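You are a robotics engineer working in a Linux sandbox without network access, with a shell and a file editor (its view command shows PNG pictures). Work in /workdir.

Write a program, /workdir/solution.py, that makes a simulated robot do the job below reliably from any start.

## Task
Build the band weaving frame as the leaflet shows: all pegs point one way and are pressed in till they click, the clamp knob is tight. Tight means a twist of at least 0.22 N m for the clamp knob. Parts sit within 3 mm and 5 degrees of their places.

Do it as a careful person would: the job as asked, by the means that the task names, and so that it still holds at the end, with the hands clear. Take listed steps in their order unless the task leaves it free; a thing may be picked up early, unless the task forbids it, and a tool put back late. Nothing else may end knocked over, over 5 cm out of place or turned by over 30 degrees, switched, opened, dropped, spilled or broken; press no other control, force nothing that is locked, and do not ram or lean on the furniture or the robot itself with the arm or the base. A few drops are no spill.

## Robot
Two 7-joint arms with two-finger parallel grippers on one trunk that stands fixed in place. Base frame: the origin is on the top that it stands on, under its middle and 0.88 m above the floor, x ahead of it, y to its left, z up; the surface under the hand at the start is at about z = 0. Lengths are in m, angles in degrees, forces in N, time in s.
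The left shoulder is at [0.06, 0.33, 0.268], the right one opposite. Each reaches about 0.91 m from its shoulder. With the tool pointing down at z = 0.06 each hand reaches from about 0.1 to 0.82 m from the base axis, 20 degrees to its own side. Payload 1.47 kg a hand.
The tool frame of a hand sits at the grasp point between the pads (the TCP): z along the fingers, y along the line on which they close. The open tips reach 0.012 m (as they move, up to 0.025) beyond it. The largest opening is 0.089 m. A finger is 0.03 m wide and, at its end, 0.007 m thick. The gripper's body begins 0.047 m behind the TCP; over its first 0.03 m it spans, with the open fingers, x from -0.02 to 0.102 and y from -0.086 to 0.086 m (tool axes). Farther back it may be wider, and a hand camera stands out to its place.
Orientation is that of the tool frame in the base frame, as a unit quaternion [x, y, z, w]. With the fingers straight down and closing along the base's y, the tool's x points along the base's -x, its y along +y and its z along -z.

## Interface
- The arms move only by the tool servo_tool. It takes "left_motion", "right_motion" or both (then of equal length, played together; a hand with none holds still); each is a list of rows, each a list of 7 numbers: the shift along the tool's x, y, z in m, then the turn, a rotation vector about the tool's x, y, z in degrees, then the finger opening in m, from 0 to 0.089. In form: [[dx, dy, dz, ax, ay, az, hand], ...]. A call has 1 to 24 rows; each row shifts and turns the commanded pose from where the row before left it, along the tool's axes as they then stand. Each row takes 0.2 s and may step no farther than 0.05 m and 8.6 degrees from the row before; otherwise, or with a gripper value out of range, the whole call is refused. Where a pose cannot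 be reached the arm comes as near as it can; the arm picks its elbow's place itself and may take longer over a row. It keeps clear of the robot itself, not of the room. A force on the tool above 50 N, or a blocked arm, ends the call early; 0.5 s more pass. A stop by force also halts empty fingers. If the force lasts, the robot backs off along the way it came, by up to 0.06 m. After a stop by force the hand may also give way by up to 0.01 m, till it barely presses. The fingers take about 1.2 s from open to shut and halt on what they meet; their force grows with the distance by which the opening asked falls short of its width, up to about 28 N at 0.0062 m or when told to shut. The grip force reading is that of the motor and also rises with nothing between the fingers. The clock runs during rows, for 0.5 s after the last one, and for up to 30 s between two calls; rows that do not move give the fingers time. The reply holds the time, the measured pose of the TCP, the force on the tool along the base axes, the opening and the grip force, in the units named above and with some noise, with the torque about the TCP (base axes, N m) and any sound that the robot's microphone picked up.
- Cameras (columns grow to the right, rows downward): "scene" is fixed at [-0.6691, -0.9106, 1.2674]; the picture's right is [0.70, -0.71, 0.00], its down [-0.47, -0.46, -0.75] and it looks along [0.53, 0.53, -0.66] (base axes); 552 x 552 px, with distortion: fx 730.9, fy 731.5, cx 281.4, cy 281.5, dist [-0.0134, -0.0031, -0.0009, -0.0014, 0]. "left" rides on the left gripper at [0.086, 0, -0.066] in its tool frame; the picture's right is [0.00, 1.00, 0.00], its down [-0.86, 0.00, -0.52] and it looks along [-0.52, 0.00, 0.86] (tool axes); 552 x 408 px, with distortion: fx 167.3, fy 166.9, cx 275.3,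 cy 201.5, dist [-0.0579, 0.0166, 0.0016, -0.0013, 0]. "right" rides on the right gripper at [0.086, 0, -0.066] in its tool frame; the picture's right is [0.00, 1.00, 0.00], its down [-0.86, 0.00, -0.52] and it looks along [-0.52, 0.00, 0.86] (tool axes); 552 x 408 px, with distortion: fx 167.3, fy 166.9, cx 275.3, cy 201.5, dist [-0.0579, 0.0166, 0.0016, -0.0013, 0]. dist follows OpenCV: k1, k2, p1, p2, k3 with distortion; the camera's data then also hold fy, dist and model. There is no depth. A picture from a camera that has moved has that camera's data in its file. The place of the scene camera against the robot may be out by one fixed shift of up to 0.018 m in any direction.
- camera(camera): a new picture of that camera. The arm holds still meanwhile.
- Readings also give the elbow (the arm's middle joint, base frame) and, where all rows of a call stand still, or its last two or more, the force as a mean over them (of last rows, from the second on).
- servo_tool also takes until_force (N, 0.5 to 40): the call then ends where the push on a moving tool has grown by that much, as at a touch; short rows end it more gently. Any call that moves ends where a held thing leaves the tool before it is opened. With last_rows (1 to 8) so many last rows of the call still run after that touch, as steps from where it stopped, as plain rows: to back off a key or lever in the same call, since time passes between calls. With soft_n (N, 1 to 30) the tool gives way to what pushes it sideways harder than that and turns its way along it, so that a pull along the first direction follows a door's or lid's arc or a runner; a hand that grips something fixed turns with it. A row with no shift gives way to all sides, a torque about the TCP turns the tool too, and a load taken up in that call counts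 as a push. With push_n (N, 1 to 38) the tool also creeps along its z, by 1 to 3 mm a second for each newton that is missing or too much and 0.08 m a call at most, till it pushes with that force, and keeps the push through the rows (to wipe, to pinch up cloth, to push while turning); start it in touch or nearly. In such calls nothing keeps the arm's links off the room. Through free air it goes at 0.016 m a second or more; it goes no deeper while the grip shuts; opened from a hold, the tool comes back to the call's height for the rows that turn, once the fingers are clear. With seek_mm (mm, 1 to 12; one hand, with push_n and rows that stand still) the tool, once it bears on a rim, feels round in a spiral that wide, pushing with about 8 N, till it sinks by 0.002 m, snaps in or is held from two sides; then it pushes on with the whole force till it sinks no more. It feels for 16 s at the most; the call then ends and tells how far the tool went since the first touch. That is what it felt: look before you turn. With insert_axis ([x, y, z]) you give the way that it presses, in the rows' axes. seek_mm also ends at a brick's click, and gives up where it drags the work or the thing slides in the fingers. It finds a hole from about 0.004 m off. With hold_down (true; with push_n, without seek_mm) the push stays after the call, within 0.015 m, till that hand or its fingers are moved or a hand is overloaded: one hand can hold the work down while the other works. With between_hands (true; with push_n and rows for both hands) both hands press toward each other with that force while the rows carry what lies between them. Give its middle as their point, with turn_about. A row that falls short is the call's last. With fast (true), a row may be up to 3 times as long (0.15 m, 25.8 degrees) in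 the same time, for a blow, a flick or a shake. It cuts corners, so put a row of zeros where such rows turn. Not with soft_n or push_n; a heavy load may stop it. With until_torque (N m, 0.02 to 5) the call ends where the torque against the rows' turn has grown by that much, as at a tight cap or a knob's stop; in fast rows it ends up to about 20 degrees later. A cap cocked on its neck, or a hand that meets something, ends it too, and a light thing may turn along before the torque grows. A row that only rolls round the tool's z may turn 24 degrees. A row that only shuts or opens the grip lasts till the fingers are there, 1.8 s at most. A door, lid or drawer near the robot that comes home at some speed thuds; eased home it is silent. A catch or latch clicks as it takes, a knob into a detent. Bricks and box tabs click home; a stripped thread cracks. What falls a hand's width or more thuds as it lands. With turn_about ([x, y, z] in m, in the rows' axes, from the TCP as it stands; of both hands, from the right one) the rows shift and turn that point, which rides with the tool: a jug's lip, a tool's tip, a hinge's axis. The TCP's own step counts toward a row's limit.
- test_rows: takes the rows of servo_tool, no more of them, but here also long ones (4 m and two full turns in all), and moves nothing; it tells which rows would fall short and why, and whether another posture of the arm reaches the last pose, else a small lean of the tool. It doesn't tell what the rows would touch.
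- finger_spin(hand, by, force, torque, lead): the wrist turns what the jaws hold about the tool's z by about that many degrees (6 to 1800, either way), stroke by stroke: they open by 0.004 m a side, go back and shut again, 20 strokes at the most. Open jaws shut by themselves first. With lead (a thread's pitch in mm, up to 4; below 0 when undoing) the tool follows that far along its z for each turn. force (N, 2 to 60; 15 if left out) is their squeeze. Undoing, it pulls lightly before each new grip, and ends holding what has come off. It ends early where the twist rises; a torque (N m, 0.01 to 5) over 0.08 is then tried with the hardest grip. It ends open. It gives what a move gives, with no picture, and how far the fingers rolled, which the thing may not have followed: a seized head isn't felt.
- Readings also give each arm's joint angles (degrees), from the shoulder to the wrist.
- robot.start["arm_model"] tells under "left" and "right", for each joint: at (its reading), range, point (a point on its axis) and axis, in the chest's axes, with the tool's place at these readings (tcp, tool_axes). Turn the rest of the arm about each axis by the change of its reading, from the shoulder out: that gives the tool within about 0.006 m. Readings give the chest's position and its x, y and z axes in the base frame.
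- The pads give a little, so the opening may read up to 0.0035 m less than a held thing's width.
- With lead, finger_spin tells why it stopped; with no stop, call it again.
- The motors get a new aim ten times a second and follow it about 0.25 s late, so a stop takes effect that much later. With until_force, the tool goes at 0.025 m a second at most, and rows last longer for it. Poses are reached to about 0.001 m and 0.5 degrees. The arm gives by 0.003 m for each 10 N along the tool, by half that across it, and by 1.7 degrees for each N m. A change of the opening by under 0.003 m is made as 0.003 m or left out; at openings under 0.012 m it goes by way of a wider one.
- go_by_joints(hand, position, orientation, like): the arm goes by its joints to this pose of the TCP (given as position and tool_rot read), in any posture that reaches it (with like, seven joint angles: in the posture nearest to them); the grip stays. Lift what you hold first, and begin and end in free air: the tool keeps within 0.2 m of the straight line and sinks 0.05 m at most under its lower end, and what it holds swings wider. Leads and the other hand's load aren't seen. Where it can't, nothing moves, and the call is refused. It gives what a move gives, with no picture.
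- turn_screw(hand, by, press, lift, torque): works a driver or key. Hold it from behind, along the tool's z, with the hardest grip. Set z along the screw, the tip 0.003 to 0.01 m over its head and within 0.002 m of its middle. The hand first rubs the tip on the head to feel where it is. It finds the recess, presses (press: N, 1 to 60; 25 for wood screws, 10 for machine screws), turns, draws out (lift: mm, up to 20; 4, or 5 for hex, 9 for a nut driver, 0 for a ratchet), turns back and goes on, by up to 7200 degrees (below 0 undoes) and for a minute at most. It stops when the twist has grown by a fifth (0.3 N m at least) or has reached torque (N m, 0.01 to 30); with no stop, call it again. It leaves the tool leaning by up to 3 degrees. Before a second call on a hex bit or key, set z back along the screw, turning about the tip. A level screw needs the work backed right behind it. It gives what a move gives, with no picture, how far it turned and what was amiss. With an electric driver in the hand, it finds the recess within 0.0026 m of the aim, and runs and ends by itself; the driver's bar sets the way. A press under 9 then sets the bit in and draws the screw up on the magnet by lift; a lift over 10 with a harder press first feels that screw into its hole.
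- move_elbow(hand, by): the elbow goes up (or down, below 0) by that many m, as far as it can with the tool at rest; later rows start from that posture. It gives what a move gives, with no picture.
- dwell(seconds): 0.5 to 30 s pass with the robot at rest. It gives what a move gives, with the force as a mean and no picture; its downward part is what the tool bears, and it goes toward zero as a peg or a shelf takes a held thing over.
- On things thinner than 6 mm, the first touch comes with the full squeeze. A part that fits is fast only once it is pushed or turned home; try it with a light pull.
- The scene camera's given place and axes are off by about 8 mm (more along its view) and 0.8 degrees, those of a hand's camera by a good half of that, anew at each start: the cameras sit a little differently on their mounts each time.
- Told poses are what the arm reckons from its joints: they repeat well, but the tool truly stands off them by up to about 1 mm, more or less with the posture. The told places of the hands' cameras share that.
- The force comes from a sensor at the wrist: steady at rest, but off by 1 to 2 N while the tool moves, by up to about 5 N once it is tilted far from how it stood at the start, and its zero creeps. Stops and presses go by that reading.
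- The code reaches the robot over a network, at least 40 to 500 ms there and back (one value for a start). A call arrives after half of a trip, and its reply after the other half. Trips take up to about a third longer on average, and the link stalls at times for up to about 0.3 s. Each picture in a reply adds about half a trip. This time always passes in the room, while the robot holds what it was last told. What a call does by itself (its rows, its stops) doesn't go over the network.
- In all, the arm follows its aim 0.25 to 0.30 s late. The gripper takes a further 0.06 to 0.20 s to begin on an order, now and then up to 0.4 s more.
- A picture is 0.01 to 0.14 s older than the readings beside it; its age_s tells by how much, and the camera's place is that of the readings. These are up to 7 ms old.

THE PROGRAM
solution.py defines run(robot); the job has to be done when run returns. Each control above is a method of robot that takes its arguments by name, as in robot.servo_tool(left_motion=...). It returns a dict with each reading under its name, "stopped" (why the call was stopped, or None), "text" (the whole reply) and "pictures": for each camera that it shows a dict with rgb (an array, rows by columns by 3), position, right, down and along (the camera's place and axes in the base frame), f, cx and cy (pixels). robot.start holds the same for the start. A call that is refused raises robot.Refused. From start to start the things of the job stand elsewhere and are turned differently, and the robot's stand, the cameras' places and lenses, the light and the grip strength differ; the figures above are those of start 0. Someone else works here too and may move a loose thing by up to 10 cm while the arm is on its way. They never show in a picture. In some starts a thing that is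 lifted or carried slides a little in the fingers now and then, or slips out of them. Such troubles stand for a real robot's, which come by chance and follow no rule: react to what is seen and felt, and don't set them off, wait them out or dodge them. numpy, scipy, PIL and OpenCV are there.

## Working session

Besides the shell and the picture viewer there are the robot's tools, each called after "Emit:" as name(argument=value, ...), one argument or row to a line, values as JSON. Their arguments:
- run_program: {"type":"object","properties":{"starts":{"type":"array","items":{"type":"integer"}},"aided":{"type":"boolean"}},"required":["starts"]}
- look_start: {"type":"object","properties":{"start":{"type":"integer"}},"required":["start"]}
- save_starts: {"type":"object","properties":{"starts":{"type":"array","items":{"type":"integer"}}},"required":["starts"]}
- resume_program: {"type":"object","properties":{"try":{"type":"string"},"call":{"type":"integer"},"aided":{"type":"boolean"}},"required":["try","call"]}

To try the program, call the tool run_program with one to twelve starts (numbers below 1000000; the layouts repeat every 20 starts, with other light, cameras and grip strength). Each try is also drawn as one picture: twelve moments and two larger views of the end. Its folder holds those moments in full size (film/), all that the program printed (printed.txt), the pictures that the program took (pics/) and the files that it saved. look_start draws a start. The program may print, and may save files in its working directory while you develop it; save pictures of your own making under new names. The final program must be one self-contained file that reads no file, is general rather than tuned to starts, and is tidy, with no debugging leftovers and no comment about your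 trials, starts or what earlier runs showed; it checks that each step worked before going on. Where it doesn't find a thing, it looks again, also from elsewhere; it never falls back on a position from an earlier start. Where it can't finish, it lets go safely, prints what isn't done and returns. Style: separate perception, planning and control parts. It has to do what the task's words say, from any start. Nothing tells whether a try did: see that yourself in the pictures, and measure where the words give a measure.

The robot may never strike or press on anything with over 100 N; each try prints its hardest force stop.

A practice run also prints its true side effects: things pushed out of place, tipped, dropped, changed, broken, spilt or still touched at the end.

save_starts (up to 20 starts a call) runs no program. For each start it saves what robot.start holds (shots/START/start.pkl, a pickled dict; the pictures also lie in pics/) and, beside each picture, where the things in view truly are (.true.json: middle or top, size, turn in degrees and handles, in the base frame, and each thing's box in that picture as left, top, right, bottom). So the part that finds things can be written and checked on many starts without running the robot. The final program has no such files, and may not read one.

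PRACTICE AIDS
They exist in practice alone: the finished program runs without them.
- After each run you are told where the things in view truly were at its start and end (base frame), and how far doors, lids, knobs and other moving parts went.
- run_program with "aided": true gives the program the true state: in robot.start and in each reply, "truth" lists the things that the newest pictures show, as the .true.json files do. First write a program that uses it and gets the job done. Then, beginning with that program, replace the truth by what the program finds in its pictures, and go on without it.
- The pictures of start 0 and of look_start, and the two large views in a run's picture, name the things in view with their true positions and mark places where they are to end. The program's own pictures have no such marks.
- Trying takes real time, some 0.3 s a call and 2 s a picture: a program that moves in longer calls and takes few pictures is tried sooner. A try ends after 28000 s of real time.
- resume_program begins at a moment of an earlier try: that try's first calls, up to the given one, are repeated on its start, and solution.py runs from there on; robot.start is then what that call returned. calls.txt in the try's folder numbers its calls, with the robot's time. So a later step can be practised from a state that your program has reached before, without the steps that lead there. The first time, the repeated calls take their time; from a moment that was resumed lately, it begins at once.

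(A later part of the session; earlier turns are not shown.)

Emit:
run_program(
  starts=[1,4,17,9,0,12],
  aided=true,
)

```text
start 1: the program ran to its end; ended at 591 s after 372 calls; force stops 0; side effects: none; picture: runs/030_start1/film.png
truly, at the start (base frame, m): weaving frame base middle [0.28, -0.025, 0.053], turned 82.0 degrees; short frame post middle [0.208, -0.236, 0.01], turned -83.0 degrees; tall frame post middle [0.275, -0.324, 0.01], turned -81.0 degrees; tension block middle [0.314, 0.216, 0.031], turned -89.0 degrees; brass washer middle [0.2, 0.274, 0.019], turned -89.0 degrees; warp peg middle [0.209, 0.425, 0.024], turned -89.0 degrees; dark heddle peg middle [0.209, 0.379, 0.024], turned -89.0 degrees; warp peg middle [0.21, 0.333, 0.024], turned -89.0 degrees; warp peg middle [0.329, 0.427, 0.024], turned -89.0 degrees; warp peg middle [0.329, 0.381, 0.024], turned -89.0 degrees; warp peg middle [0.33, 0.335, 0.024], turned -89.0 degrees; warp peg middle [0.331, 0.289, 0.024], turned -89.0 degrees; clamp knob middle [0.201, 0.204, 0.018], turned -89.0 degrees; weaving frame leaflet middle [0.53, 0.045, 0.133], turned -90.0 degrees; stapler arm middle [0.252, 0.497, 0.041], turned to -0.0 degrees (shut 0.0, open 9.0); mount board card middle [0.45, 0.42, 0.002], turned -90.0 degrees
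truly, at the end (base frame, m): weaving frame base middle [0.31, -0.021, 0.053], turned 100.0 degrees; short frame post middle [0.274, -0.048, 0.119], turned 100.0 degrees; tall frame post middle [0.248, 0.085, 0.137], turned 100.0 degrees; tension block middle [0.314, 0.217, 0.031], turned -89.0 degrees; brass washer middle [0.2, 0.275, 0.019], turned -89.0 degrees; warp peg middle [0.209, 0.426, 0.024], turned -89.0 degrees; dark heddle peg middle [0.317, -0.04, 0.137], turned 101.0 degrees; warp peg middle [0.21, 0.334, 0.024], turned -89.0 degrees; warp peg middle [0.328, 0.428, 0.024], turned -89.0 degrees; warp peg middle [0.329, 0.382, 0.024], turned -89.0 degrees; warp peg middle [0.33, 0.336, 0.024], turned -89.0 degrees; warp peg middle [0.316, -0.04, 0.086], turned 100.0 degrees; clamp knob middle [0.201, 0.205, 0.018], turned -89.0 degrees; weaving frame leaflet middle [0.53, 0.045, 0.133], turned -90.0 degrees; rolled tape measure middle [0.39, -0.25, 0.009], turned 90.0 degrees; button blank middle [0.566, -0.203, 0.009], turned 90.0 degrees
truly, parts that move: stapler arm turns from 0 (shut) to 9 (open) degrees: -0 at the start, -0 to -0 on the way, -0 at the end; gummed tape dispenser lever turns from 0 (shut) to 65 (open) degrees: -0 at the start, -0 to -0 on the way, -0 at the end; kitchen scale tare button slides from 0 (shut) to 2 (open) mm: -0 at the start, -0 to -0 on the way, -0 at the end; bag sealer arm turns from 20 (shut) to 0 (open) degrees: 20 at the start, 20 to 20 on the way, 20 at the end
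the short post: the base is not where it was
peg 2 of the short post: the left arm finds no clear way
peg 2 of the short post: the right arm finds no clear way
clearing the left hand: the left arm finds no clear way
clearing the right hand: the right arm finds no clear way
Not done: peg 2 of the short post, peg 3 of the short post, peg 1 of the tall post, peg 2 of the tall post, peg 3 of the tall post, peg 4 of the tall post, the tension block, the washer, the clamp knob, tightening the knob.
calls 372 real 911s cpu 112s

start 4: the program ran to its end; ended at 2180 s after 1340 calls; force stops 0; side effects: none; picture: runs/030_start4/film.png
truly, at the start (base frame, m): weaving frame base middle [0.249, 0.06, 0.053], turned 124.0 degrees; short frame post middle [0.199, -0.16, 0.01], turned 95.0 degrees; tall frame post middle [0.249, -0.233, 0.01], turned -96.0 degrees; tension block middle [0.314, 0.309, 0.031], turned -86.0 degrees; brass washer middle [0.197, 0.362, 0.019], turned -86.0 degrees; warp peg middle [0.199, 0.513, 0.024], turned -86.0 degrees; dark heddle peg middle [0.202, 0.467, 0.024], turned -86.0 degrees; warp peg middle [0.205, 0.421, 0.024], turned -86.0 degrees; warp peg middle [0.318, 0.521, 0.024], turned -86.0 degrees; warp peg middle [0.321, 0.475, 0.024], turned -86.0 degrees; warp peg middle [0.324, 0.429, 0.024], turned -86.0 degrees; warp peg middle [0.327, 0.383, 0.024], turned -86.0 degrees; clamp knob middle [0.202, 0.292, 0.018], turned -86.0 degrees; gummed tape dispenser lever middle [0.155, 0.872, 0.186], turned to -0.0 degrees (shut 0.0, open 65.0); weaving frame leaflet middle [0.53, 0.145, 0.133], turned -90.0 degrees; rubber stamp middle [0.12, 0.71, 0.039], turned -90.0 degrees
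truly, at the end (base frame, m): weaving frame base middle [0.312, 0.071, 0.053], turned 99.0 degrees; short frame post middle [0.275, 0.045, 0.119], turned 99.0 degrees; tall frame post middle [0.254, 0.179, 0.137], turned 99.0 degrees; tension block middle [0.321, -0.054, 0.066], turned 99.0 degrees; brass washer middle [0.29, -0.059, 0.086], turned -137.0 degrees; warp peg middle [0.296, 0.185, 0.083], turned 99.0 degrees; dark heddle peg middle [0.318, 0.052, 0.136], turned 99.0 degrees; warp peg middle [0.299, 0.186, 0.221], turned 99.0 degrees; warp peg middle [0.317, 0.052, 0.086], turned 99.0 degrees; warp peg middle [0.319, 0.052, 0.186], turned 99.0 degrees; warp peg middle [0.297, 0.185, 0.129], turned 99.0 degrees; warp peg middle [0.298, 0.185, 0.175], turned 99.0 degrees; clamp knob middle [0.29, -0.059, 0.098], turned -157.0 degrees; bag sealer arm middle [0.11, -0.784, 0.141], turned to 20.0 degrees (shut 20.0, open 0.0); stapler arm middle [0.171, 0.6, 0.041], turned to -0.0 degrees (shut 0.0, open 9.0); bag sealer plug middle [0.393, -0.57, 0.085], turned -90.0 degrees
truly, parts that move: gummed tape dispenser lever turns from 0 (shut) to 65 (open) degrees: -0 at the start, -0 to -0 on the way, -0 at the end; stapler arm turns from 0 (shut) to 9 (open) degrees: -0 at the start, -0 to -0 on the way, -0 at the end; kitchen scale tare button slides from 0 (shut) to 2 (open) mm: -0 at the start, -0 to -0 on the way, -0 at the end; bag sealer arm turns from 20 (shut) to 0 (open) degrees: 20 at the start, 20 to 20 on the way, 20 at the end
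the short post: the left arm finds no clear way
peg 1 of the tall post: the warp peg does not find its hole
peg 4 of the tall post: the warp peg does not find its hole
The frame is built.
calls 1340 real 3920s cpu 202s

start 17: the program ran to its end; ended at 1252 s after 672 calls; force stops 0; side effects: none; picture: runs/030_start17/film.png
truly, at the start (base frame, m): weaving frame base middle [0.244, -0.068, 0.053], turned 0.0 degrees; short frame post middle [0.187, -0.215, 0.01], turned -82.0 degrees; tall frame post middle [0.27, -0.325, 0.01], turned -82.0 degrees; tension block middle [0.316, 0.124, 0.018], turned 38.0 degrees; brass washer middle [0.21, 0.27, 0.019], turned -90.0 degrees; warp peg middle [0.221, 0.421, 0.024], turned -90.0 degrees; dark heddle peg middle [0.221, 0.375, 0.024], turned -90.0 degrees; warp peg middle [0.221, 0.329, 0.024], turned -90.0 degrees; warp peg middle [0.341, 0.421, 0.024], turned -90.0 degrees; warp peg middle [0.341, 0.375, 0.024], turned -90.0 degrees; warp peg middle [0.341, 0.329, 0.024], turned -90.0 degrees; warp peg middle [0.341, 0.283, 0.024], turned -90.0 degrees; clamp knob middle [0.21, 0.2, 0.018], turned -90.0 degrees; weaving frame leaflet middle [0.53, 0.045, 0.133], turned -90.0 degrees; stapler arm middle [0.23, 0.49, 0.041], turned to -0.0 degrees (shut 0.0, open 9.0); mount board card middle [0.45, 0.42, 0.002], turned -90.0 degrees
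truly, at the end (base frame, m): weaving frame base middle [0.301, -0.061, 0.053], turned 115.0 degrees; short frame post middle [0.272, -0.096, 0.119], turned 115.0 degrees; tension block middle [0.316, 0.124, 0.018], turned 38.0 degrees; brass washer middle [0.21, 0.271, 0.019], turned -90.0 degrees; warp peg middle [0.339, 0.42, 0.024], turned -90.0 degrees; dark heddle peg middle [0.312, -0.078, 0.136], turned 115.0 degrees; warp peg middle [0.221, 0.33, 0.024], turned -90.0 degrees; warp peg middle [0.255, 0.045, 0.083], turned 114.0 degrees; warp peg middle [0.255, 0.045, 0.129], turned 114.0 degrees; warp peg middle [0.312, -0.078, 0.086], turned 114.0 degrees; warp peg middle [0.313, -0.078, 0.186], turned 114.0 degrees; clamp knob middle [0.21, 0.201, 0.018], turned -90.0 degrees; bag sealer plug middle [0.393, -0.67, 0.085], turned -90.0 degrees; stapler arm middle [0.23, 0.49, 0.041], turned to -0.0 degrees (shut 0.0, open 9.0); kitchen scale tare button middle [0.214, -0.525, 0.019], slid to -0.0 (shut 0.0, open 0.002); bag sealer arm middle [0.11, -0.884, 0.141], turned to 20.0 degrees (shut 20.0, open 0.0)
truly, parts that move: stapler arm turns from 0 (shut) to 9 (open) degrees: -0 at the start, -0 to -0 on the way, -0 at the end; kitchen scale tare button slides from 0 (shut) to 2 (open) mm: -0 at the start, -0 to -0 on the way, -0 at the end; gummed tape dispenser lever turns from 0 (shut) to 65 (open) degrees: -0 at the start, -0 to -0 on the way, -0 at the end; bag sealer arm turns from 20 (shut) to 0 (open) degrees: 20 at the start, 20 to 20 on the way, 20 at the end
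peg 3 of the tall post: the left arm is refused its way
peg 3 of the tall post: the left arm is refused its way
Not done: peg 3 of the tall post, peg 4 of the tall post, the tension block, the washer, the clamp knob, tightening the knob.
calls 672 real 1941s cpu 131s

start 9: the program ran to its end; ended at 1239 s after 567 calls; force stops 0; side effects: none; picture: runs/030_start9/film.png
truly, at the start (base frame, m): weaving frame base middle [0.263, -0.127, 0.053], turned -103.0 degrees; short frame post middle [0.254, -0.342, 0.01], turned -88.0 degrees; tall frame post middle [0.254, -0.426, 0.01], turned -80.0 degrees; tension block middle [0.323, 0.11, 0.031], turned -90.0 degrees; brass washer middle [0.21, 0.17, 0.019], turned -90.0 degrees; warp peg middle [0.221, 0.321, 0.024], turned -90.0 degrees; dark heddle peg middle [0.221, 0.275, 0.024], turned -90.0 degrees; warp peg middle [0.221, 0.229, 0.024], turned -90.0 degrees; warp peg middle [0.341, 0.321, 0.024], turned -90.0 degrees; warp peg middle [0.341, 0.275, 0.024], turned -90.0 degrees; warp peg middle [0.341, 0.229, 0.024], turned -90.0 degrees; warp peg middle [0.341, 0.183, 0.024], turned -90.0 degrees; clamp knob middle [0.21, 0.1, 0.018], turned -90.0 degrees; weaving frame leaflet middle [0.53, -0.055, 0.133], turned -90.0 degrees; mount board card middle [0.45, 0.32, 0.002], turned -90.0 degrees; paste pot middle [0.51, 0.2, 0.015], turned -90.0 degrees
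truly, at the end (base frame, m): weaving frame base middle [0.301, -0.13, 0.053], turned 95.0 degrees; short frame post middle [0.262, -0.153, 0.119], turned 95.0 degrees; tall frame post middle [0.251, -0.019, 0.137], turned 95.0 degrees; tension block middle [0.323, 0.111, 0.031], turned -90.0 degrees; brass washer middle [0.21, 0.171, 0.019], turned -90.0 degrees; warp peg middle [0.221, 0.322, 0.024], turned -90.0 degrees; dark heddle peg middle [0.305, -0.15, 0.136], turned 95.0 degrees; warp peg middle [0.295, -0.015, 0.175], turned 95.0 degrees; warp peg middle [0.304, -0.15, 0.086], turned 95.0 degrees; warp peg middle [0.293, -0.015, 0.083], turned 95.0 degrees; warp peg middle [0.294, -0.015, 0.129], turned 95.0 degrees; warp peg middle [0.306, -0.15, 0.186], turned 95.0 degrees; clamp knob middle [0.21, 0.101, 0.018], turned -90.0 degrees; weaving frame leaflet middle [0.53, -0.055, 0.133], turned -90.0 degrees; weaving frame board middle [0.28, 0.206, 0.013], turned -90.0 degrees; paste pot middle [0.51, 0.2, 0.015], turned -90.0 degrees
truly, parts that move: card embosser crank turns from 0 (shut) to 360 (open) degrees: 0 at the start, 0 to 0 on the way, 0 at the end; stapler arm turns from 0 (shut) to 9 (open) degrees: -0 at the start, -0 to -0 on the way, -0 at the end; mailing carton left flap turns from 0 (shut) to 170 (open) degrees: 110 at the start, 110 to 110 on the way, 110 at the end; mailing carton front flap turns from 0 (shut) to 170 (open) degrees: 100 at the start, 100 to 100 on the way, 100 at the end; gummed tape dispenser lever turns from 0 (shut) to 65 (open) degrees: -0 at the start, -0 to -0 on the way, -0 at the end; kitchen scale tare button slides from 0 (shut) to 2 (open) mm: -0 at the start, -0 to -0 on the way, -0 at the end
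peg 4 of the tall post: the left arm finds no clear way
peg 4 of the tall post: the right arm finds no clear way
clearing the left hand: the left arm finds no clear way
clearing the right hand: the right arm finds no clear way
Not done: peg 4 of the tall post, the tension block, the washer, the clamp knob, tightening the knob.
calls 567 real 1969s cpu 207s

start 0: the program ran to its end; ended at 1519 s after 749 calls; force stops 0; side effects: none; picture: runs/030_start0/film.png
truly, at the start (base frame, m): weaving frame base middle [0.266, -0.122, 0.053], turned 118.0 degrees; short frame post middle [0.244, -0.337, 0.01], turned -86.0 degrees; tall frame post middle [0.242, -0.415, 0.01], turned -99.0 degrees; tension block middle [0.319, 0.11, 0.027], turned -74.0 degrees; brass washer middle [0.21, 0.17, 0.019], turned -90.0 degrees; warp peg middle [0.221, 0.321, 0.024], turned -90.0 degrees; dark heddle peg middle [0.221, 0.275, 0.024], turned -90.0 degrees; warp peg middle [0.221, 0.229, 0.024], turned -90.0 degrees; warp peg middle [0.341, 0.321, 0.024], turned -90.0 degrees; warp peg middle [0.341, 0.275, 0.024], turned -90.0 degrees; warp peg middle [0.341, 0.229, 0.024], turned -90.0 degrees; warp peg middle [0.341, 0.183, 0.024], turned -90.0 degrees; clamp knob middle [0.21, 0.1, 0.018], turned -90.0 degrees; weaving frame leaflet middle [0.53, -0.055, 0.133], turned -90.0 degrees; mount board card middle [0.45, 0.32, 0.002], turned -90.0 degrees; repair ticket middle [0.43, 0.51, 0.001], turned -90.0 degrees
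truly, at the end (base frame, m): weaving frame base middle [0.31, -0.132, 0.053], turned 95.0 degrees; short frame post middle [0.271, -0.155, 0.119], turned 95.0 degrees; tall frame post middle [0.261, -0.021, 0.137], turned 95.0 degrees; tension block middle [0.319, 0.113, 0.027], turned -74.0 degrees; brass washer middle [0.21, 0.174, 0.019], turned -90.0 degrees; warp peg middle [0.318, -0.364, 0.008], turned 105.0 degrees; dark heddle peg middle [0.315, -0.152, 0.136], turned 93.0 degrees; warp peg middle [0.304, -0.018, 0.175], turned 94.0 degrees; warp peg middle [0.314, -0.152, 0.086], turned 94.0 degrees; warp peg middle [0.302, -0.018, 0.083], turned 95.0 degrees; warp peg middle [0.303, -0.018, 0.129], turned 94.0 degrees; warp peg middle [0.317, -0.152, 0.186], turned 95.0 degrees; clamp knob middle [0.21, 0.104, 0.018], turned -90.0 degrees; gummed tape dispenser lever middle [0.155, 0.672, 0.186], turned to -0.0 degrees (shut 0.0, open 65.0); gummed tape roll middle [0.25, 0.75, 0.109], turned -90.0 degrees; kitchen scale tare button middle [0.214, -0.625, 0.019], slid to -0.0 (shut 0.0, open 0.002)
truly, parts that move: gummed tape dispenser lever turns from 0 (shut) to 65 (open) degrees: -0 at the start, -0 to -0 on the way, -0 at the end; stapler arm turns from 0 (shut) to 9 (open) degrees: -0 at the start, -0 to -0 on the way, -0 at the end; mailing carton front flap turns from 0 (shut) to 170 (open) degrees: 100 at the start, 100 to 100 on the way, 100 at the end; kitchen scale tare button slides from 0 (shut) to 2 (open) mm: -0 at the start, -0 to -0 on the way, -0 at the end; packing table top center drawer slides from 0 (shut) to 288 (open) mm: 0 at the start, 0 to 0 on the way, 0 at the end; card embosser crank turns from 0 (shut) to 360 (open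) degrees: 0 at the start, 0 to 0 on the way, 0 at the end
the short post: the hand meets something on its way to the short post
peg 4 of the tall post: there is no room for a hand at the post
peg 4 of the tall post: the warp peg slipped out of the right hand
Not done: peg 4 of the tall post, the tension block, the washer, the clamp knob, tightening the knob.
calls 749 real 2327s cpu 168s

start 12: the program ran to its end; ended at 1687 s after 1001 calls; force stops 0; side effects: none; picture: runs/030_start12/film.png
truly, at the start (base frame, m): weaving frame base middle [0.24, -0.027, 0.053], turned 172.0 degrees; short frame post middle [0.202, -0.208, 0.01], turned 101.0 degrees; tall frame post middle [0.309, -0.325, 0.01], turned -91.0 degrees; tension block middle [0.322, 0.203, 0.031], turned -90.0 degrees; brass washer middle [0.208, 0.263, 0.019], turned -90.0 degrees; warp peg middle [0.218, 0.413, 0.024], turned -90.0 degrees; dark heddle peg middle [0.218, 0.367, 0.024], turned -90.0 degrees; warp peg middle [0.219, 0.321, 0.024], turned -90.0 degrees; warp peg middle [0.338, 0.414, 0.024], turned -90.0 degrees; warp peg middle [0.338, 0.368, 0.024], turned -90.0 degrees; warp peg middle [0.339, 0.322, 0.024], turned -90.0 degrees; warp peg middle [0.339, 0.276, 0.024], turned -90.0 degrees; clamp knob middle [0.209, 0.193, 0.018], turned -90.0 degrees; mount board card middle [0.45, 0.42, 0.002], turned -90.0 degrees; weaving frame leaflet middle [0.53, 0.045, 0.133], turned -90.0 degrees; repair ticket middle [0.43, 0.61, 0.001], turned -90.0 degrees
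truly, at the end (base frame, m): weaving frame base middle [0.332, -0.05, 0.053], turned 104.0 degrees; short frame post middle [0.297, -0.079, 0.119], turned 104.0 degrees; tall frame post middle [0.264, 0.052, 0.137], turned 104.0 degrees; tension block middle [0.353, -0.173, 0.066], turned 104.0 degrees; warp peg middle [0.307, 0.063, 0.175], turned 104.0 degrees; dark heddle peg middle [0.339, -0.068, 0.136], turned 105.0 degrees; warp peg middle [0.308, 0.063, 0.221], turned 104.0 degrees; warp peg middle [0.306, 0.063, 0.129], turned 104.0 degrees; warp peg middle [0.305, 0.062, 0.083], turned 104.0 degrees; warp peg middle [0.339, -0.068, 0.086], turned 105.0 degrees; warp peg middle [0.34, -0.068, 0.186], turned 104.0 degrees; clamp knob middle [0.322, -0.181, 0.098], turned -155.0 degrees; bag sealer plug middle [0.393, -0.67, 0.085], turned -90.0 degrees; stapler arm middle [0.224, 0.5, 0.041], turned to -0.0 degrees (shut 0.0, open 9.0); gummed tape roll middle [0.25, 0.85, 0.109], turned -90.0 degrees; rubber stamp middle [0.12, 0.61, 0.039], turned -90.0 degrees
truly, parts that move: stapler arm turns from 0 (shut) to 9 (open) degrees: -0 at the start, -0 to -0 on the way, -0 at the end; gummed tape dispenser lever turns from 0 (shut) to 65 (open) degrees: -0 at the start, -0 to -0 on the way, -0 at the end; kitchen scale tare button slides from 0 (shut) to 2 (open) mm: -0 at the start, -0 to -0 on the way, -0 at the end; mailing carton front flap turns from 0 (shut) to 170 (open) degrees: 100 at the start, 100 to 100 on the way, 100 at the end; card embosser crank turns from 0 (shut) to 360 (open) degrees: 0 at the start, 0 to 0 on the way, 0 at the end
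peg 1 of the short post: the peg has not clicked
The frame is built.
calls 1001 real 2830s cpu 225s
```

```bash
cd /workdir; cp -r src tmp/src_030; cat tmp/lg.sh; grep -n "STEP\|TROUBLE\|REFUSED\|STOP" runs/030_start4/log.txt | cut -c1-200
```

```text
#!/bin/bash
# lg.sh run from to : log lines without survey details
awk -v a=${2:-0} -v b=${3:-99999} '$1 ~ /^[0-9]+$/ && $1>=a && $1<=b' /workdir/runs/$1/log.txt | grep -v -E 'take_stock|survey ->' | cut -c1-${W:-200}
23:  80    130 === STEP setting the base before the robot
33: 100    178 === STEP the short post
39: 121    217 TROUBLE the left arm finds no clear way
61: 157    276 === STEP the short post
71: 180    316 === STEP the tall post
84: 214    374 === STEP peg 1 of the short post
125: 287    492 === STEP peg 2 of the short post
182: 376    634 === STEP peg 3 of the short post
263: 481    808 === STEP peg 1 of the tall post
419: 653   1050 TROUBLE the warp peg does not find its hole
441: 677   1085 === STEP peg 1 of the tall post
487: 753   1205 === STEP peg 2 of the tall post
529: 817   1312 === STEP peg 3 of the tall post
576: 891   1433 === STEP peg 4 of the tall post
726:1068   1686 TROUBLE the warp peg does not find its hole
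748:1093   1722 === STEP peg 4 of the tall post
793:1152   1815 === STEP the tension block
808:1183   1869 === STEP the washer
823:1215   1928 === STEP the clamp knob
843:1275   2024 === STEP tightening the knob
862:1328   2160 STOP servo_tool stopped in row 3 (left hand): the torque grew by the amount asked; the commanded pose is now the measured one
864:1333   2167 STOP servo_tool stopped in row 3 (left hand): the torque grew by the amount asked; the commanded pose is now the measured one
```

View /workdir/runs/030_start4/film.png

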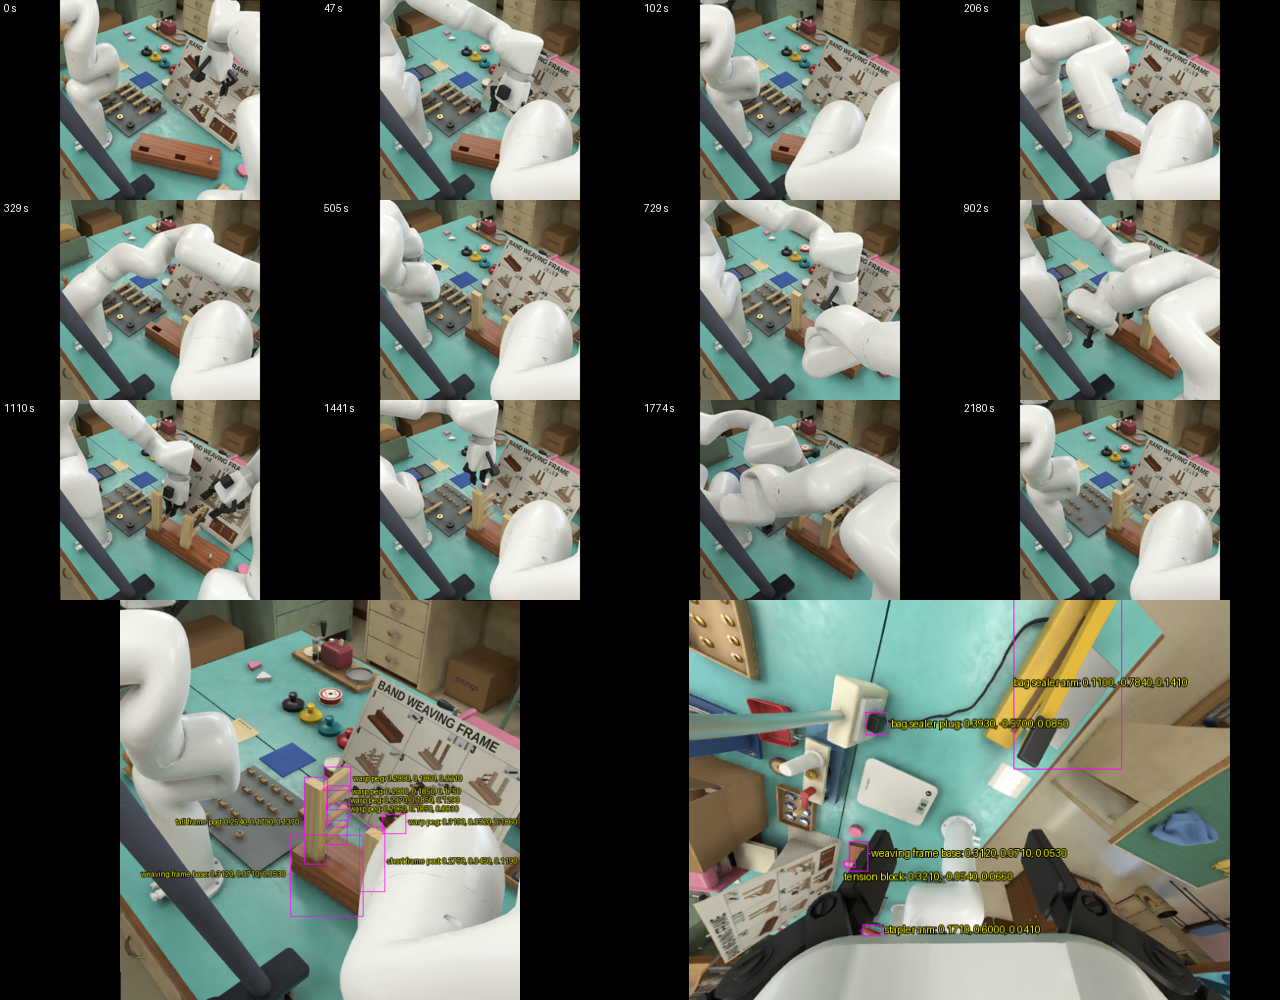

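```bash
cd /workdir; W=170 tmp/lg.sh 030_start4 214 380
```

```text
 214    374 in_place -> True tall post err[-1.4 -0.4 -0.4] yaw 100.2/100.0 tilt 90 ev68/72,0.85 [0.3s]
 214    374 === STEP peg 1 of the short post
 214    374 first_pick -> g4 left c0.48 at[307 524  38] z[0.23, -0.18, -0.96] q[-44  -5   1 160  39  28 108]  [4.3s]
 223    394 confirm True warp peg err[ 0.1 -0.2  1.1] yaw -86.2/-86.0 tilt 90 ev48/50,0.95
 227    402 feel -> left left[ 0.1  0.4 -0.9] F[-0.6  0.1  0.9] [0.0s]
 230    408 onward -> left c0.00 at[326  52 102] z[-0.2, -0.03, -0.98] q[ 42   1   1 138  12  50  44] [0.5s]
 234    414 side_views -> 33 right c1.66 at[328 -52 186] z[0.0, 0.77, -0.64] q[ 30 -23  -1 158  74  44  63] [1.2s]
 240    422    views ['32/35', '31/52'] side mount [ 0.8 -0.7 -0.6]
 240    422 sight -> warp peg err[-0.2 -0.6  2.4] yaw 100.2/100.0 tilt 90 ev31/52,0.66 slid[-0.8  0.2  0.8] [-0.   0.4 -0.2] | short post err[2.2 0.5 1.2] yaw 100.2/100.0
 243    426    views ['32/34', '49/52'] side mount [ 1.  -1.  -0.4]
 243    426 sight -> warp peg err[-0.5 -0.2  2.1] yaw 100.2/101.0 tilt 92 ev49/52,0.66 slid[-1.  -0.3  0.6] [-0.1  0.3 -0.2] | short post err[2.  0.3 1. ] yaw 100.1/100.0
 243    426 set_against 14 right c0.65 at[236  44 101] z[0.44, -0.17, -0.88] q[ 77   5   0 136 -38  50 -56]
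 250    442   feel -> right left[ 0.1 -0.2 -0.4] F[ 0.1 -0.7  0.6] [0.0s]
 254    447 step -> span 106.1 F[0.2 0.4] astray[ 0.1 -0.4  0.1][ 0.1 -0.4  0.1] tilt 0.3 lat[ 0.2 -0.1 -0.1] [0.0s]
 255    448 step -> span 104.1 F[0.2 1.3] astray[ 0.  -0.   0.1][-0.   0.3  0.2] tilt 0.2 lat[ 0.2  0.  -0.1] [0.0s]
 256    450 step -> span 101.8 F[1.9 2.1] astray[-0.   0.3  0.1][ 0.  -0.2  0.2] tilt 0.4 lat[ 1.9  0.1 -0.2] [0.0s]
 257    451 step -> span 101.3 F[4.3 4.2] astray[ 0.  -0.1  0.3][ 0.1 -0.6 -0.2] tilt 0.2 lat[ 4.3  0.6 -0.7] [0.0s]
 257    451 close -> 2.5 True click False span 101.3 F[4.3 4.2] astray[ 0.  -0.1  0.3] [0.0s]
 258    452 step -> span 107.4 F[0.1 0.3] astray[-0.1  0.2 -0.4][-0.1  0.3 -0.2] tilt 0.4 lat[ 0.1  0.  -0.1] [0.0s]
 260    455 step -> span 106.2 F[0.2 1.9] astray[-0.1  0.6 -0.2][-0.1  0.6 -0. ] tilt 0.4 lat[ 0.2  0.  -0.2] [0.0s]
 261    456 step -> span 104.2 F[0.1 2.2] astray[ 0.  -0.1 -0.3][-0.1  0.6 -0. ] tilt 0.3 lat[ 0.1  0.  -0.2] [0.0s]
 262    457 step -> span 102.0 F[0.  0.2] astray[ 0.  -0.3 -0. ][ 0.  -0.2 -0.1] tilt 0.2 lat[ 0.   0.  -0.1] [0.0s]
 263    458 step -> span 100.0 F[0.  1.5] astray[ 0.  -0.2  0.2][-0.   0.  -0.1] tilt 0.2 lat[ 0.1 -0.   0. ] [0.0s]
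 264    460 step -> span 98.9 F[1.9 1.7] astray[ 0.1 -0.5  0.6][ 0.  -0.2 -0.3] tilt 0.2 lat[1.8 0.5 0.6] [0.0s]
 265    461 step -> span 97.7 F[3.6 3.3] astray[ 0.1 -0.5  0.6][-0.  -0.1 -0.3] tilt 0.2 lat[3.6 0.3 0.2] [0.0s]
 265    461 close -> 2.5 True click False span 97.7 F[3.6 3.3] astray[ 0.1 -0.5  0.6] [0.0s]
 266    462 step -> span 96.3 F[5.5 5.7] astray[-0.1  0.3  0.2][-0.1  0.4 -0. ] tilt 0.3 lat[5.5 0.7 0.5] [0.0s]
 267    464 step -> span 95.9 F[6.9 7.7] astray[-0.   0.2  0.4][-0.1  0.4  0. ] tilt 0.3 lat[6.7 1.9 0.4] [0.0s]
 268    465 step -> span 92.7 F[6.5 9.7] astray[-0.1  0.4  0.4][-0.1  0.6  0.1] tilt 0.3 lat[6.5 0.4 0.3] [0.0s]
 269    466 step -> span 92.3 F[9.2 9.3] astray[-0.   0.4  0.5][-0.1  0.4 -0.1] tilt 0.5 lat[ 9.   1.9 -0.3] [0.0s]
 270    468 step -> span 91.6 F[11.8 11.7] astray[-0.   0.3  0.4][-0.   0.2 -0.2] tilt 0.5 lat[11.7  1.6 -1.7] [0.0s]
 271    469 step -> span 91.0 F[14.8 14.8] astray[-0.   0.3  0.7][-0.   0.3  0.1] tilt 0.6 lat[14.3  3.6 -1.7] [0.0s]
 272    470 step -> span 90.1 F[18.2 19.4] astray[-0.   0.3  0.7][-0.   0.1  0.1] tilt 0.7 lat[17.7  4.2 -1.8] [0.0s]
 273    471 ['heard: snap']
 273    471 step -> span 86.2 F[16.3 19.8] astray[-0.   0.3  0.4][-0.1  0.4  0.3] tilt 0.3 lat[15.8  3.6 -1.4] [0.0s]
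 273    471 close -> 41.0 True click True span 86.2 F[16.3 19.8] astray[-0.   0.3  0.4] [0.0s]
 274    473 step -> span 86.8 F[7.4 9.1] astray[ 0.  -0.1 -0.4][-0.   0.1  0.2] tilt 0.5 lat[7.2 2.3 3.1] [0.0s]
 275    474 step -> span 87.8 F[1.3 3.5] astray[ 0.  -0.4 -0.7][ 0.1 -0.3  0.5] tilt 0.9 lat[1.4 0.3 2.9] [0.0s]
 276    475 step -> span 88.4 F[-0.8  0.6] astray[ 0.  -0.4 -0.8][ 0.2 -0.9  0.4] tilt 1.0 lat[-0.6 -0.6  3. ] [0.0s]
 278    479 feel -> right left[-0.1  0.6 -0.1] F[ 0.2 -0.6  0.7] [0.0s]
 286    492 feel -> left left[ 0.1 -0.4  0.4] F[-0.2  0.3  0.1] [0.0s]
 287    492 in_place -> True warp peg err[-1.3 -0.7  2. ] yaw 100.1/100.0 tilt 92 ev35/39,0.93 [0.3s]
 287    492 === STEP peg 2 of the short post
 287    492 first_pick -> g18 left c1.04 at[201 471  43] z[0.02, -0.21, -0.98] q[-52 -25   0 175  13  39 -58]  [3.4s]
 291    502 confirm True dark peg err[-1.4  0.4  0.9] yaw -86.6/-86.0 tilt 90 ev58/58,0.97
 294    510 feel -> left left[ 0.1 -0.9 -0.6] F[-0.2  0.4 -0.1] [0.0s]
 297    515 onward -> left c0.00 at[316  51 157] z[0.0, -0.0, -1.0] q[  48  -12    0  142    0   50 -122] [0.5s]
 300    520 side_views -> 34 right c1.75 at[328 -51 237] z[0.0, 0.77, -0.64] q[ 32 -31  -4 156  63  46  75] [1.5s]
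 307    532    views ['14/16', '41/52'] side mount [ 0.7 -0.2 -1.2]
 307    532 sight -> dark peg err[-0.6 -0.2  1.7] yaw 100.2/101.0 tilt 90 ev41/52,0.92 slid[-2.  -0.1  0.3] [-0.   1.7 -0. ] | short post err[-1.6  0.   0.9] yaw 100.1/10
 310    535    views ['0/0', '46/53'] side mount [ 0.7 -0.7 -1.1]
 310    535 sight -> dark peg err[-1.  -0.7 -0.1] yaw 100.0/100.0 tilt 89 ev46/53,0.91 slid[-2.2  0.1 -0.4] [-0.1  2.5  0. ] | short post err[-1.5 -0.1  1.1] yaw 100.1/10
 311    537 set_against 3 right c2.30 at[237  25 145] z[0.29, 0.81, -0.5] q[ 61 -19   1 163 163  24 102]
 319    556   feel -> right left[ 0.6  0.9 -0. ] F[0.8 0.2 0.3] [0.0s]
 322    560 step -> span 97.5 F[0.1 0. ] astray[-0.   0.  -0.2][ 0.  -0.2 -0.2] tilt 0.2 lat[ 0.1 -0.2 -0.1] [0.0s]
 323    561 step -> span 95.3 F[ 0.1 -0.1] astray[ 0.2 -0.9 -0.2][ 0.  -0.  -0.4] tilt 0.2 lat[ 0.2 -0.1 -0.1] [0.0s]
 324    562 step -> span 92.3 F[ 0.1 -0.1] astray[ 0.1 -0.5 -0.3][ 0.  -0.  -0.6] tilt 0.2 lat[ 0.1 -0.   0. ] [0.0s]
 325    563 step -> span 92.0 F[1.2 1.2] astray[-0.   0.1  0.7][-0.1  0.4 -0.8] tilt 0.3 lat[ 1.2  0.3 -0.3] [0.0s]
 326    565 step -> span 91.4 F[3.5 3.5] astray[ 0.  -0.   0.8][-0.   0.  -0.6] tilt 0.3 lat[3.5 0.4 0.8] [0.0s]
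 326    565 close -> 2.5 True click False span 91.4 F[3.5 3.5] astray[ 0.  -0.   0.8] [0.0s]
 327    566 step -> span 96.5 F[ 0.2 -0. ] astray[-0.   0.  -0.5][-0.   0.1  0.4] tilt 0.3 lat[ 0.2 -0.1 -0.1] [0.0s]
 329    568 step -> span 92.1 F[0.3 2. ] astray[-0.   0.2  0.5][-0.1  0.5  0.5] tilt 0.2 lat[ 0.2  0.  -0. ] [0.0s]
 330    570 step -> span 90.8 F[0.9 1.4] astray[-0.1  0.4  0.4][-0.1  0.5  0.5] tilt 0.2 lat[ 0.9 -0.1  0.2] [0.0s]
 331    571 step -> span 89.8 F[3.1 3. ] astray[ 0.1 -0.3  1.4][-0.   0.1  0.1] tilt 0.3 lat[3.  0.7 1. ] [0.0s]
 331    571 close -> 2.5 True click False span 89.8 F[3.1 3. ] astray[ 0.1 -0.3  1.4] [0.0s]
 332    572 step -> span 97.3 F[ 0.3 -0. ] astray[ 0.  -0.1 -0.4][-0.   0.  -0.4] tilt 0.2 lat[ 0.3  0.  -0. ] [0.0s]
 334    575 step -> span 93.5 F[0.1 0.3] astray[-0.   0.2  0.5][ 0.  -0.2 -0.2] tilt 0.3 lat[ 0.1  0.1 -0.1] [0.0s]
 335    576 step -> span 92.0 F[0.2 2.5] astray[ 0.1 -0.5  0.4][ 0.  -0.2 -0.2] tilt 0.2 lat[ 0.2  0.  -0. ] [0.0s]
 336    577 step -> span 90.6 F[2.  1.9] astray[-0.   0.2  0.6][ 0.1 -0.3 -0.5] tilt 0.2 lat[2.  0.5 1.8] [0.0s]
 337    578 step -> span 90.4 F[4.7 4.1] astray[-0.   0.2  0.6][ 0.1 -0.7 -0.3] tilt 0.3 lat[4.6 1.1 1.6] [0.0s]
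 337    578 close -> 2.5 True click False span 90.4 F[4.7 4.1] astray[-0.   0.2  0.6] [0.0s]
 338    580 step -> span 95.9 F[0.2 0.2] astray[-0.1  0.3 -0.5][-0.1  0.5  0.3] tilt 0.3 lat[ 0.2 -0.1 -0.1] [0.0s]
 339    581 step -> span 93.9 F[0.2 1.8] astray[-0.   0.2 -0.4][ 0.  -0.1  0.1] tilt 0.3 lat[ 0.2 -0.  -0.1] [0.0s]
 340    582 step -> span 91.7 F[0.  1.4] astray[ 0.  -0.2  0. ][ 0.  -0.   0.1] tilt 0.4 lat[ 0. -0.  0.] [0.0s]
 341    584 step -> span 90.7 F[2.4 2.2] astray[ 0.  -0.1  0. ][-0.   0.1 -0.1] tilt 0.4 lat[ 2.4  0.2 -0.2] [0.0s]
 342    585 step -> span 90.6 F[5.5 5.2] astray[ 0.1 -0.4 -0.3][-0.   0.1 -0.2] tilt 0.2 lat[ 5.4  0.7 -1.4] [0.0s]
 342    585 close -> 2.5 True click False span 90.6 F[5.5 5.2] astray[ 0.1 -0.4 -0.3] [0.0s]
 343    586 step -> span 95.5 F[0.1 0.1] astray[ 0.  -0.1 -0.3][-0.   0.1  0.2] tilt 0.5 lat[ 0.1  0.  -0.1] [0.0s]
 345    589 step -> span 94.1 F[0.1 0. ] astray[ 0.  -0.2 -0.9][-0.   0.1  0.2] tilt 0.3 lat[ 0.1 -0.1 -0. ] [0.0s]
 346    590 step -> span 92.1 F[0.2 2.3] astray[ 0.1 -0.3  0. ][-0.1  0.3  0.3] tilt 0.3 lat[ 0.2 -0.1 -0.1] [0.0s]
 347    591 step -> span 89.5 F[0.2 1.5] astray[ 0.  -0.2  0.1][ 0.1 -0.4  0.1] tilt 0.2 lat[0.2 0.1 0.2] [0.0s]
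 348    592 step -> span 87.9 F[1.9 1.8] astray[ 0.1 -0.4  0.7][ 0.1 -0.4  0. ] tilt 0.2 lat[1.7 1.  0.4] [0.0s]
 349    594 step -> span 86.4 F[3.3 4.4] astray[ 0.  -0.1  0.6][ 0.1 -0.3  0.1] tilt 0.2 lat[3.1 1.7 1.8] [0.0s]
 349    594 close -> 2.5 True click False span 86.4 F[3.3 4.4] astray[ 0.  -0.1  0.6] [0.0s]
 350    595 step -> span 84.4 F[4.3 4.6] astray[-0.1  0.5 -0. ][ 0.  -0.   0.2] tilt 0.2 lat[4.2 0.9 0.9] [0.0s]
 351    596 step -> span 83.2 F[6.8 7.8] astray[-0.1  0.4 -0.1][ 0.  -0.1  0.1] tilt 0.3 lat[ 6.6  1.5 -0.9] [0.0s]
 352    598 step -> span 82.4 F[ 9.1 10.1] astray[-0.1  0.4 -0.1][-0.   0.1 -0.3] tilt 0.2 lat[ 8.9  1.9 -0.5] [0.0s]
 353    599 step -> span 81.4 F[11.7 12.6] astray[-0.1  0.6  0.2][ 0.  -0.3 -0.3] tilt 0.5 lat[11.4  2.3 -1.9] [0.0s]
 354    600 step -> span 80.4 F[15.  15.9] astray[-0.1  0.3 -0.1][ 0.  -0.2 -0.2] tilt 0.4 lat[14.6  3.5 -0.9] [0.0s]
 355    602 MOVED warp peg [-1.  1.  2.] to [314.  52.  87.] yaw 100.0 101.0 tilt 91
 355    602 step -> span 78.7 F[17.4 19.2] astray[-0.1  0.3 -0.1][ 0.  -0.2 -0.2] tilt 0.3 lat[17.2  3.  -2.4] [0.0s]
 356    603 ['heard: snap']
 356    603 step -> span 76.1 F[16.7 18.2] astray[ 0.  -0.1 -0.1][ 0.1 -0.5 -0.2] tilt 0.2 lat[16.4  3.4 -1.7] [0.0s]
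 356    603 close -> 41.0 True click True span 76.1 F[16.7 18.2] astray[ 0.  -0.1 -0.1] [0.0s]
 357    604 step -> span 77.0 F[7.4 7.9] astray[ 0.1 -0.6 -0.4][ 0.1 -0.4  0. ] tilt 0.6 lat[7.3 1.2 0.3] [0.0s]
 358    605 step -> span 78.9 F[-0.8  0.2] astray[-0.1  0.3 -0.6][ 0.  -0.   0.7] tilt 0.7 lat[-0.7 -1.   1.1] [0.0s]
 360    610 feel -> right left[-0.2 -0.3 -0. ] F[0.8 0.  0. ] [0.0s]
 369    624 feel -> left left[ 0.3 -0.3 -0.1] F[-0.3 -0.1  0. ] [0.0s]
 376    634 in_place -> True dark peg err[-1.5 -1.1 -0.6] yaw 100.1/100.0 tilt 89 ev36/39,0.99 [0.9s]
 376    634 === STEP peg 3 of the short post
 376    634 first_pick -> g9 left c0.20 at[316 476  36] z[-0.0, -0.0, -1.0] q[-29  -8   0 165   0  24 -25]  [7.1s]
 380    649 confirm True warp peg err[0.1 0.1 1. ] yaw -86.3/-86.0 tilt 90 ev55/61,0.97
```

```bash
cd /workdir; W=170 tmp/lg.sh 030_start4 1152 1400
```

```text
1152   1815 in_place -> True warp peg err[-0.9 -0.6  2.1] yaw 98.9/100.0 tilt 91 ev34/39,0.97 [0.4s]
1152   1815 === STEP the tension block
1152   1815 first_pick -> g5 left c0.00 at[345 314  54] z[0.0, -0.0, -1.0] q[  2 -14   1 166   1  29   6]  [1.0s]
1158   1824 confirm True tension block err[-0.8 -0.3  0.2] yaw -86.5/-86.0 tilt 0 ev62/62,0.93
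1160   1829 feel -> left left[-0.7  0.2 -0.3] F[-0.4 -0.2  0.6] [0.0s]
1163   1835 onward -> left c0.00 at[290 -59  91] z[-0.0, 0.0, -1.0] q[  59    9    0  131    0   40 -112] [0.0s]
1168   1843 side_views -> 29 right c2.42 at[ 331 -152  217] z[-0.38, 0.66, -0.64] q[  3 -13   0 141  44  83  45] [1.8s]
1174   1852    views ['52/54', '62/71'] side mount [ 0.5 -0.4  0. ]
1174   1852 sight -> tension block err[-1.4 -0.6  1.6] yaw 99.1/99.0 tilt 0 ev62/71,0.91 slid[-2.  -0.6  1. ] [ 0.  -0.1 -0.1] | base err[-0.9  0.   0.5] yaw 99.2/99.0 ti
1177   1855    views ['48/53', '66/71'] side mount [ 1.  -0.9 -0.1]
1177   1855 sight -> tension block err[-1.1 -1.2  0.7] yaw 99.1/99.0 tilt 0 ev66/71,0.85 slid[-1.7 -0.3  0.9] [-0.1 -0.2 -0.2] | base err[-1.   0.1  0.1] yaw 99.1/99.0 ti
1177   1855 slide_in 
1180   1864   feel -> left left[ 0.1  0.1 -2.8] F[-0.8  0.9  3.5] [0.0s]
1180   1864 slide_in -> out 0.8 F[-0.8  0.9  3.5] [0.0s]
1182   1869 feel -> left left[-0.2 -0.2  0.8] F[-0.2  0.1  0.4] [0.0s]
1183   1869 in_place -> True tension block err[-0.8 -1.1  1.2] yaw 99.3/99.0 tilt 0 ev59/59,0.56 [0.3s]
1183   1869 === STEP the washer
1183   1869 first_pick -> g2 left c0.26 at[200 365  38] z[-0.42, -0.0, -0.91] q[-10 -20   1 172  -4  52  -6]  [2.2s]
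1192   1886 confirm True washer err[-0.6 -0.5 -0.4] yaw -89.8/-86.0 tilt 0 ev27/29,0.99
1194   1892 feel -> left left[ 0.8 -1.3  1.3] F[-0.6  0.4  0.5] [0.0s]
1195   1894 MOVED brass washer [0. 3. 0.] to [197. 365.  19.] yaw -86.0 -86.0 tilt 0
1197   1898 onward -> left c0.00 at[293 -62 117] z[-0.27, 0.33, -0.91] q[ 58  24   0 102   3  79   6] [0.1s]
1201   1906 side_views -> 17 right c2.89 at[216 -69 268] z[0.77, 0.0, -0.64] q[ 89 -41   4 156 -49  75 -70] [1.8s]
1209   1918    views ['22/23', '5/5'] side mount [-1.  -0.7 -1.7]
1209   1918 sight -> washer err[-1.  -0.4  1.8] yaw -50.5/-137.0 tilt 0 ev5/5,0.01 slid[ 0.6 -1.1  1.5] [-0.   1.5 -0. ] | base err[-0.8  0.4  0.4] yaw 99.1/99.0 tilt 0 e
1210   1920 slide_in 
1212   1924   feel -> left left[-0.1  0.5 -1.6] F[-0.8  0.9  4. ] [0.0s]
1212   1924 slide_in -> out 9.1 F[-0.8  0.9  4. ] [0.0s]
1213   1926 MOVED brass washer [ 1. -1. -9.] to [291. -59.  86.] yaw -137.0 -136.0 tilt 0
1214   1928 feel -> left left[ 0.1 -0.3  0.2] F[-0.6  0.2  0.2] [0.0s]
1215   1928 in_place -> True washer err[-1.8  0.4  0.2] yaw 99.0/-136.0 tilt 0 ev25/25,0.85 [0.3s]
1215   1928 === STEP the clamp knob
1215   1928 first_pick -> g3 left c0.22 at[206 295  40] z[-0.54, -0.04, -0.84] q[  5 -10   1 165   7  58   5]  [2.1s]
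1227   1949 confirm True clamp knob err[ 0.1 -0.1  0.8] yaw -85.5/-86.0 tilt 0 ev36/36,0.99
1229   1955 feel -> left left[-1.1  0.5  0.5] F[-0.4  0.2  0.7] [0.0s]
1232   1960 onward -> left c0.00 at[294 -64 125] z[-0.34, 0.42, -0.84] q[58 31  0 91  4 90  5] [0.1s]
1236   1966 side_views -> 20 right c2.36 at[ 202 -133  217] z[0.77, 0.0, -0.64] q[106 -55  -4 170 -52  85 -61] [1.9s]
1245   1979    views ['31/40', '14/14'] side mount [-1.1 -1.2 -1.1]
1245   1979 sight -> clamp knob err[ 0.5 -0.8  1.8] yaw -50.9/-142.0 tilt 1 ev14/14,0.00 slid[ 1.2 -0.4  1.3] [ 0.1  3.4 -0. ] | base err[-0.8  0.1  0.2] yaw 99.2/99.0 ti
1248   1982    views ['32/38', '14/15'] side mount [-0.9 -1.  -1.2]
1248   1982 sight -> clamp knob err[ 0.8 -0.8  2.4] yaw -50.9/-142.0 tilt 3 ev14/15,0.00 slid[ 1.6 -0.2  1.1] [ 0.1  4.  -0. ] | base err[-0.6  0.1  0.2] yaw 99.1/99.0 ti
1248   1982 onward -> left c0.00 at[293 -65 124] z[-0.38, 0.47, -0.8] q[57 35  0 86  4 96  5] [0.1s]
1256   1996 feel -> left left[-0.5  0.  -0.7] F[-0.2  0.3  0.3] [0.0s]
1257   1996 side_views -> 22 right c2.38 at[216 -69 268] z[0.77, 0.0, -0.64] q[ 89 -41   4 156 -49  75 -69] [1.8s]
1265   2007    views ['32/38', '23/28'] side mount [-1.1 -0.6 -1.8]
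1265   2007 sight -> clamp knob err[ 0.9 -0.8  2.2] yaw -50.9/-142.0 tilt 5 ev23/28,0.87 slid[-0.2  0.2 -0.2] [-0.  -0.7  0. ] | base err[-1.  -0.   0.2] yaw 99.2/99.0 ti
1267   2012 slide_in 
1272   2020   feel -> left left[-1.2 -0.3 -4.3] F[-0.5  0.1  0.7] [0.0s]
1272   2020 slide_in -> out 2.3 F[-0.5  0.1  0.7] [0.0s]
1274   2024 feel -> left left[-0.1  0.3 -0.5] F[-0.3  0.1  0.5] [0.0s]
1275   2024 in_place -> True clamp knob err[-0.5 -0.3  0.4] yaw 99.2/-142.0 tilt 0 ev35/41,0.87 [0.4s]
1275   2024 === STEP tightening the knob
1275   2024 strokes -> 240 left c0.01 at[290 -59 122] z[-0.0, -0.0, -1.0] q[  60    5    0  130    0   45 -141] [0.5s]
1286   2044 feel -> left left[-0.6 -0.2 -0.5] F[-0.5  0.2  0.3] [0.0s]
1288   2051 turn True [289.8 -59.4 121.9] F[ 0.6 -1.5  0.5] M[0.01, -0.05, -0.03] q[  46    5   14  130   -2   45 -141]
1293   2065 turn True [288.7 -59.4 121.5] F[ 0.6 -1.1  0.2] M[-0.06, -0.05, -0.04] q[  38    5   21  130   -3   45 -139]
1297   2078 MOVED clamp knob [-1.  0. -2.] to [289. -59. 103.] yaw -142.0 -142.0 tilt 0
1297   2078 turn True [288.5 -59.3 121.4] F[ 0.5 -1.8  0.5] M[0.01, 0.0, -0.01] q[  41    5   19  130   -2   45 -140]
1301   2090 MOVED short frame post [-2.  0. -1.] to [274.  45. 119.] yaw 99.0 99.0 tilt 91
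1301   2090 MOVED tension block [-2. -1.  0.] to [320. -54.  66.] yaw 99.0 99.0 tilt 0
1301   2090 MOVED weaving frame base [-2.  0. -1.] to [311.  71.  53.] yaw 99.0 99.0 tilt 0
1301   2090 MOVED brass washer [-2.  0.  1.] to [289. -59.  87.] yaw -136.0 -137.0 tilt 0
1301   2090 turn True [287.6 -59.1 121.1] F[-2.9 -0.4  0.3] M[-0.12, -0.05, 0.04] q[  35    6   25  130   -3   45 -139]
1306   2103 turn True [287.2 -59.1 120.7] F[-3.5 -1.   0.5] M[-0.02, -0.06, 0.03] q[  30    6   30  130   -4   45 -139]
1310   2115 MOVED clamp knob [ 0.  0. -3.] to [289. -59. 100.] yaw -142.0 -143.0 tilt 0
1310   2115 turn True [287.7 -59.2 121.6] F[-3.8 -0.1  1.2] M[-0.06, -0.02, 0.03] q[  34    6   25  130   -3   45 -139]
1315   2127 turn True [288.1 -59.2 121.4] F[-3.1  1.   1.3] M[-0.06, 0.01, 0.03] q[  30    6   30  130   -4   46 -139]
1319   2139 turn True [288.1 -59.2 120.7] F[-2.5  2.   0.3] M[-0.07, -0.02, 0.03] q[  34    6   26  130   -3   45 -139]
1324   2152 MOVED clamp knob [ 1.  0. -2.] to [290. -59.  98.] yaw -143.0 -143.0 tilt 0
1324   2152 turn True [288.6 -58.9 120.7] F[-2.7  1.3  0. ] M[-0.14, 0.03, 0.22] q[  30    6   29  130   -4   45 -139]
1328   2160 STOP servo_tool stopped in row 3 (left hand): the torque grew by the amount asked; the commanded pose is now the measured one
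1328   2160 turn False [288.9 -59.2 121.7] F[ 1.  -0.2  0.3] M[-0.06, 0.06, -0.34] q[ 40   5  20 130  -2  45  72]
1333   2167 STOP servo_tool stopped in row 3 (left hand): the torque grew by the amount asked; the commanded pose is now the measured one
1333   2167 turn False [288.7 -59.2 121.5] F[-0.6 -0.1  0.6] M[0.04, -0.05, -0.35] q[ 41   5  18 130  -2  45  98]
1335   2171 feel -> left left[-0.4  0.  -0. ] F[-0.4  0.   0.3] [0.0s]
1336   2171 in_place -> True clamp knob err[-1.4 -0.1  0.3] yaw 98.8/-157.0 tilt 0 ev34/35,0.94 [0.3s]
```

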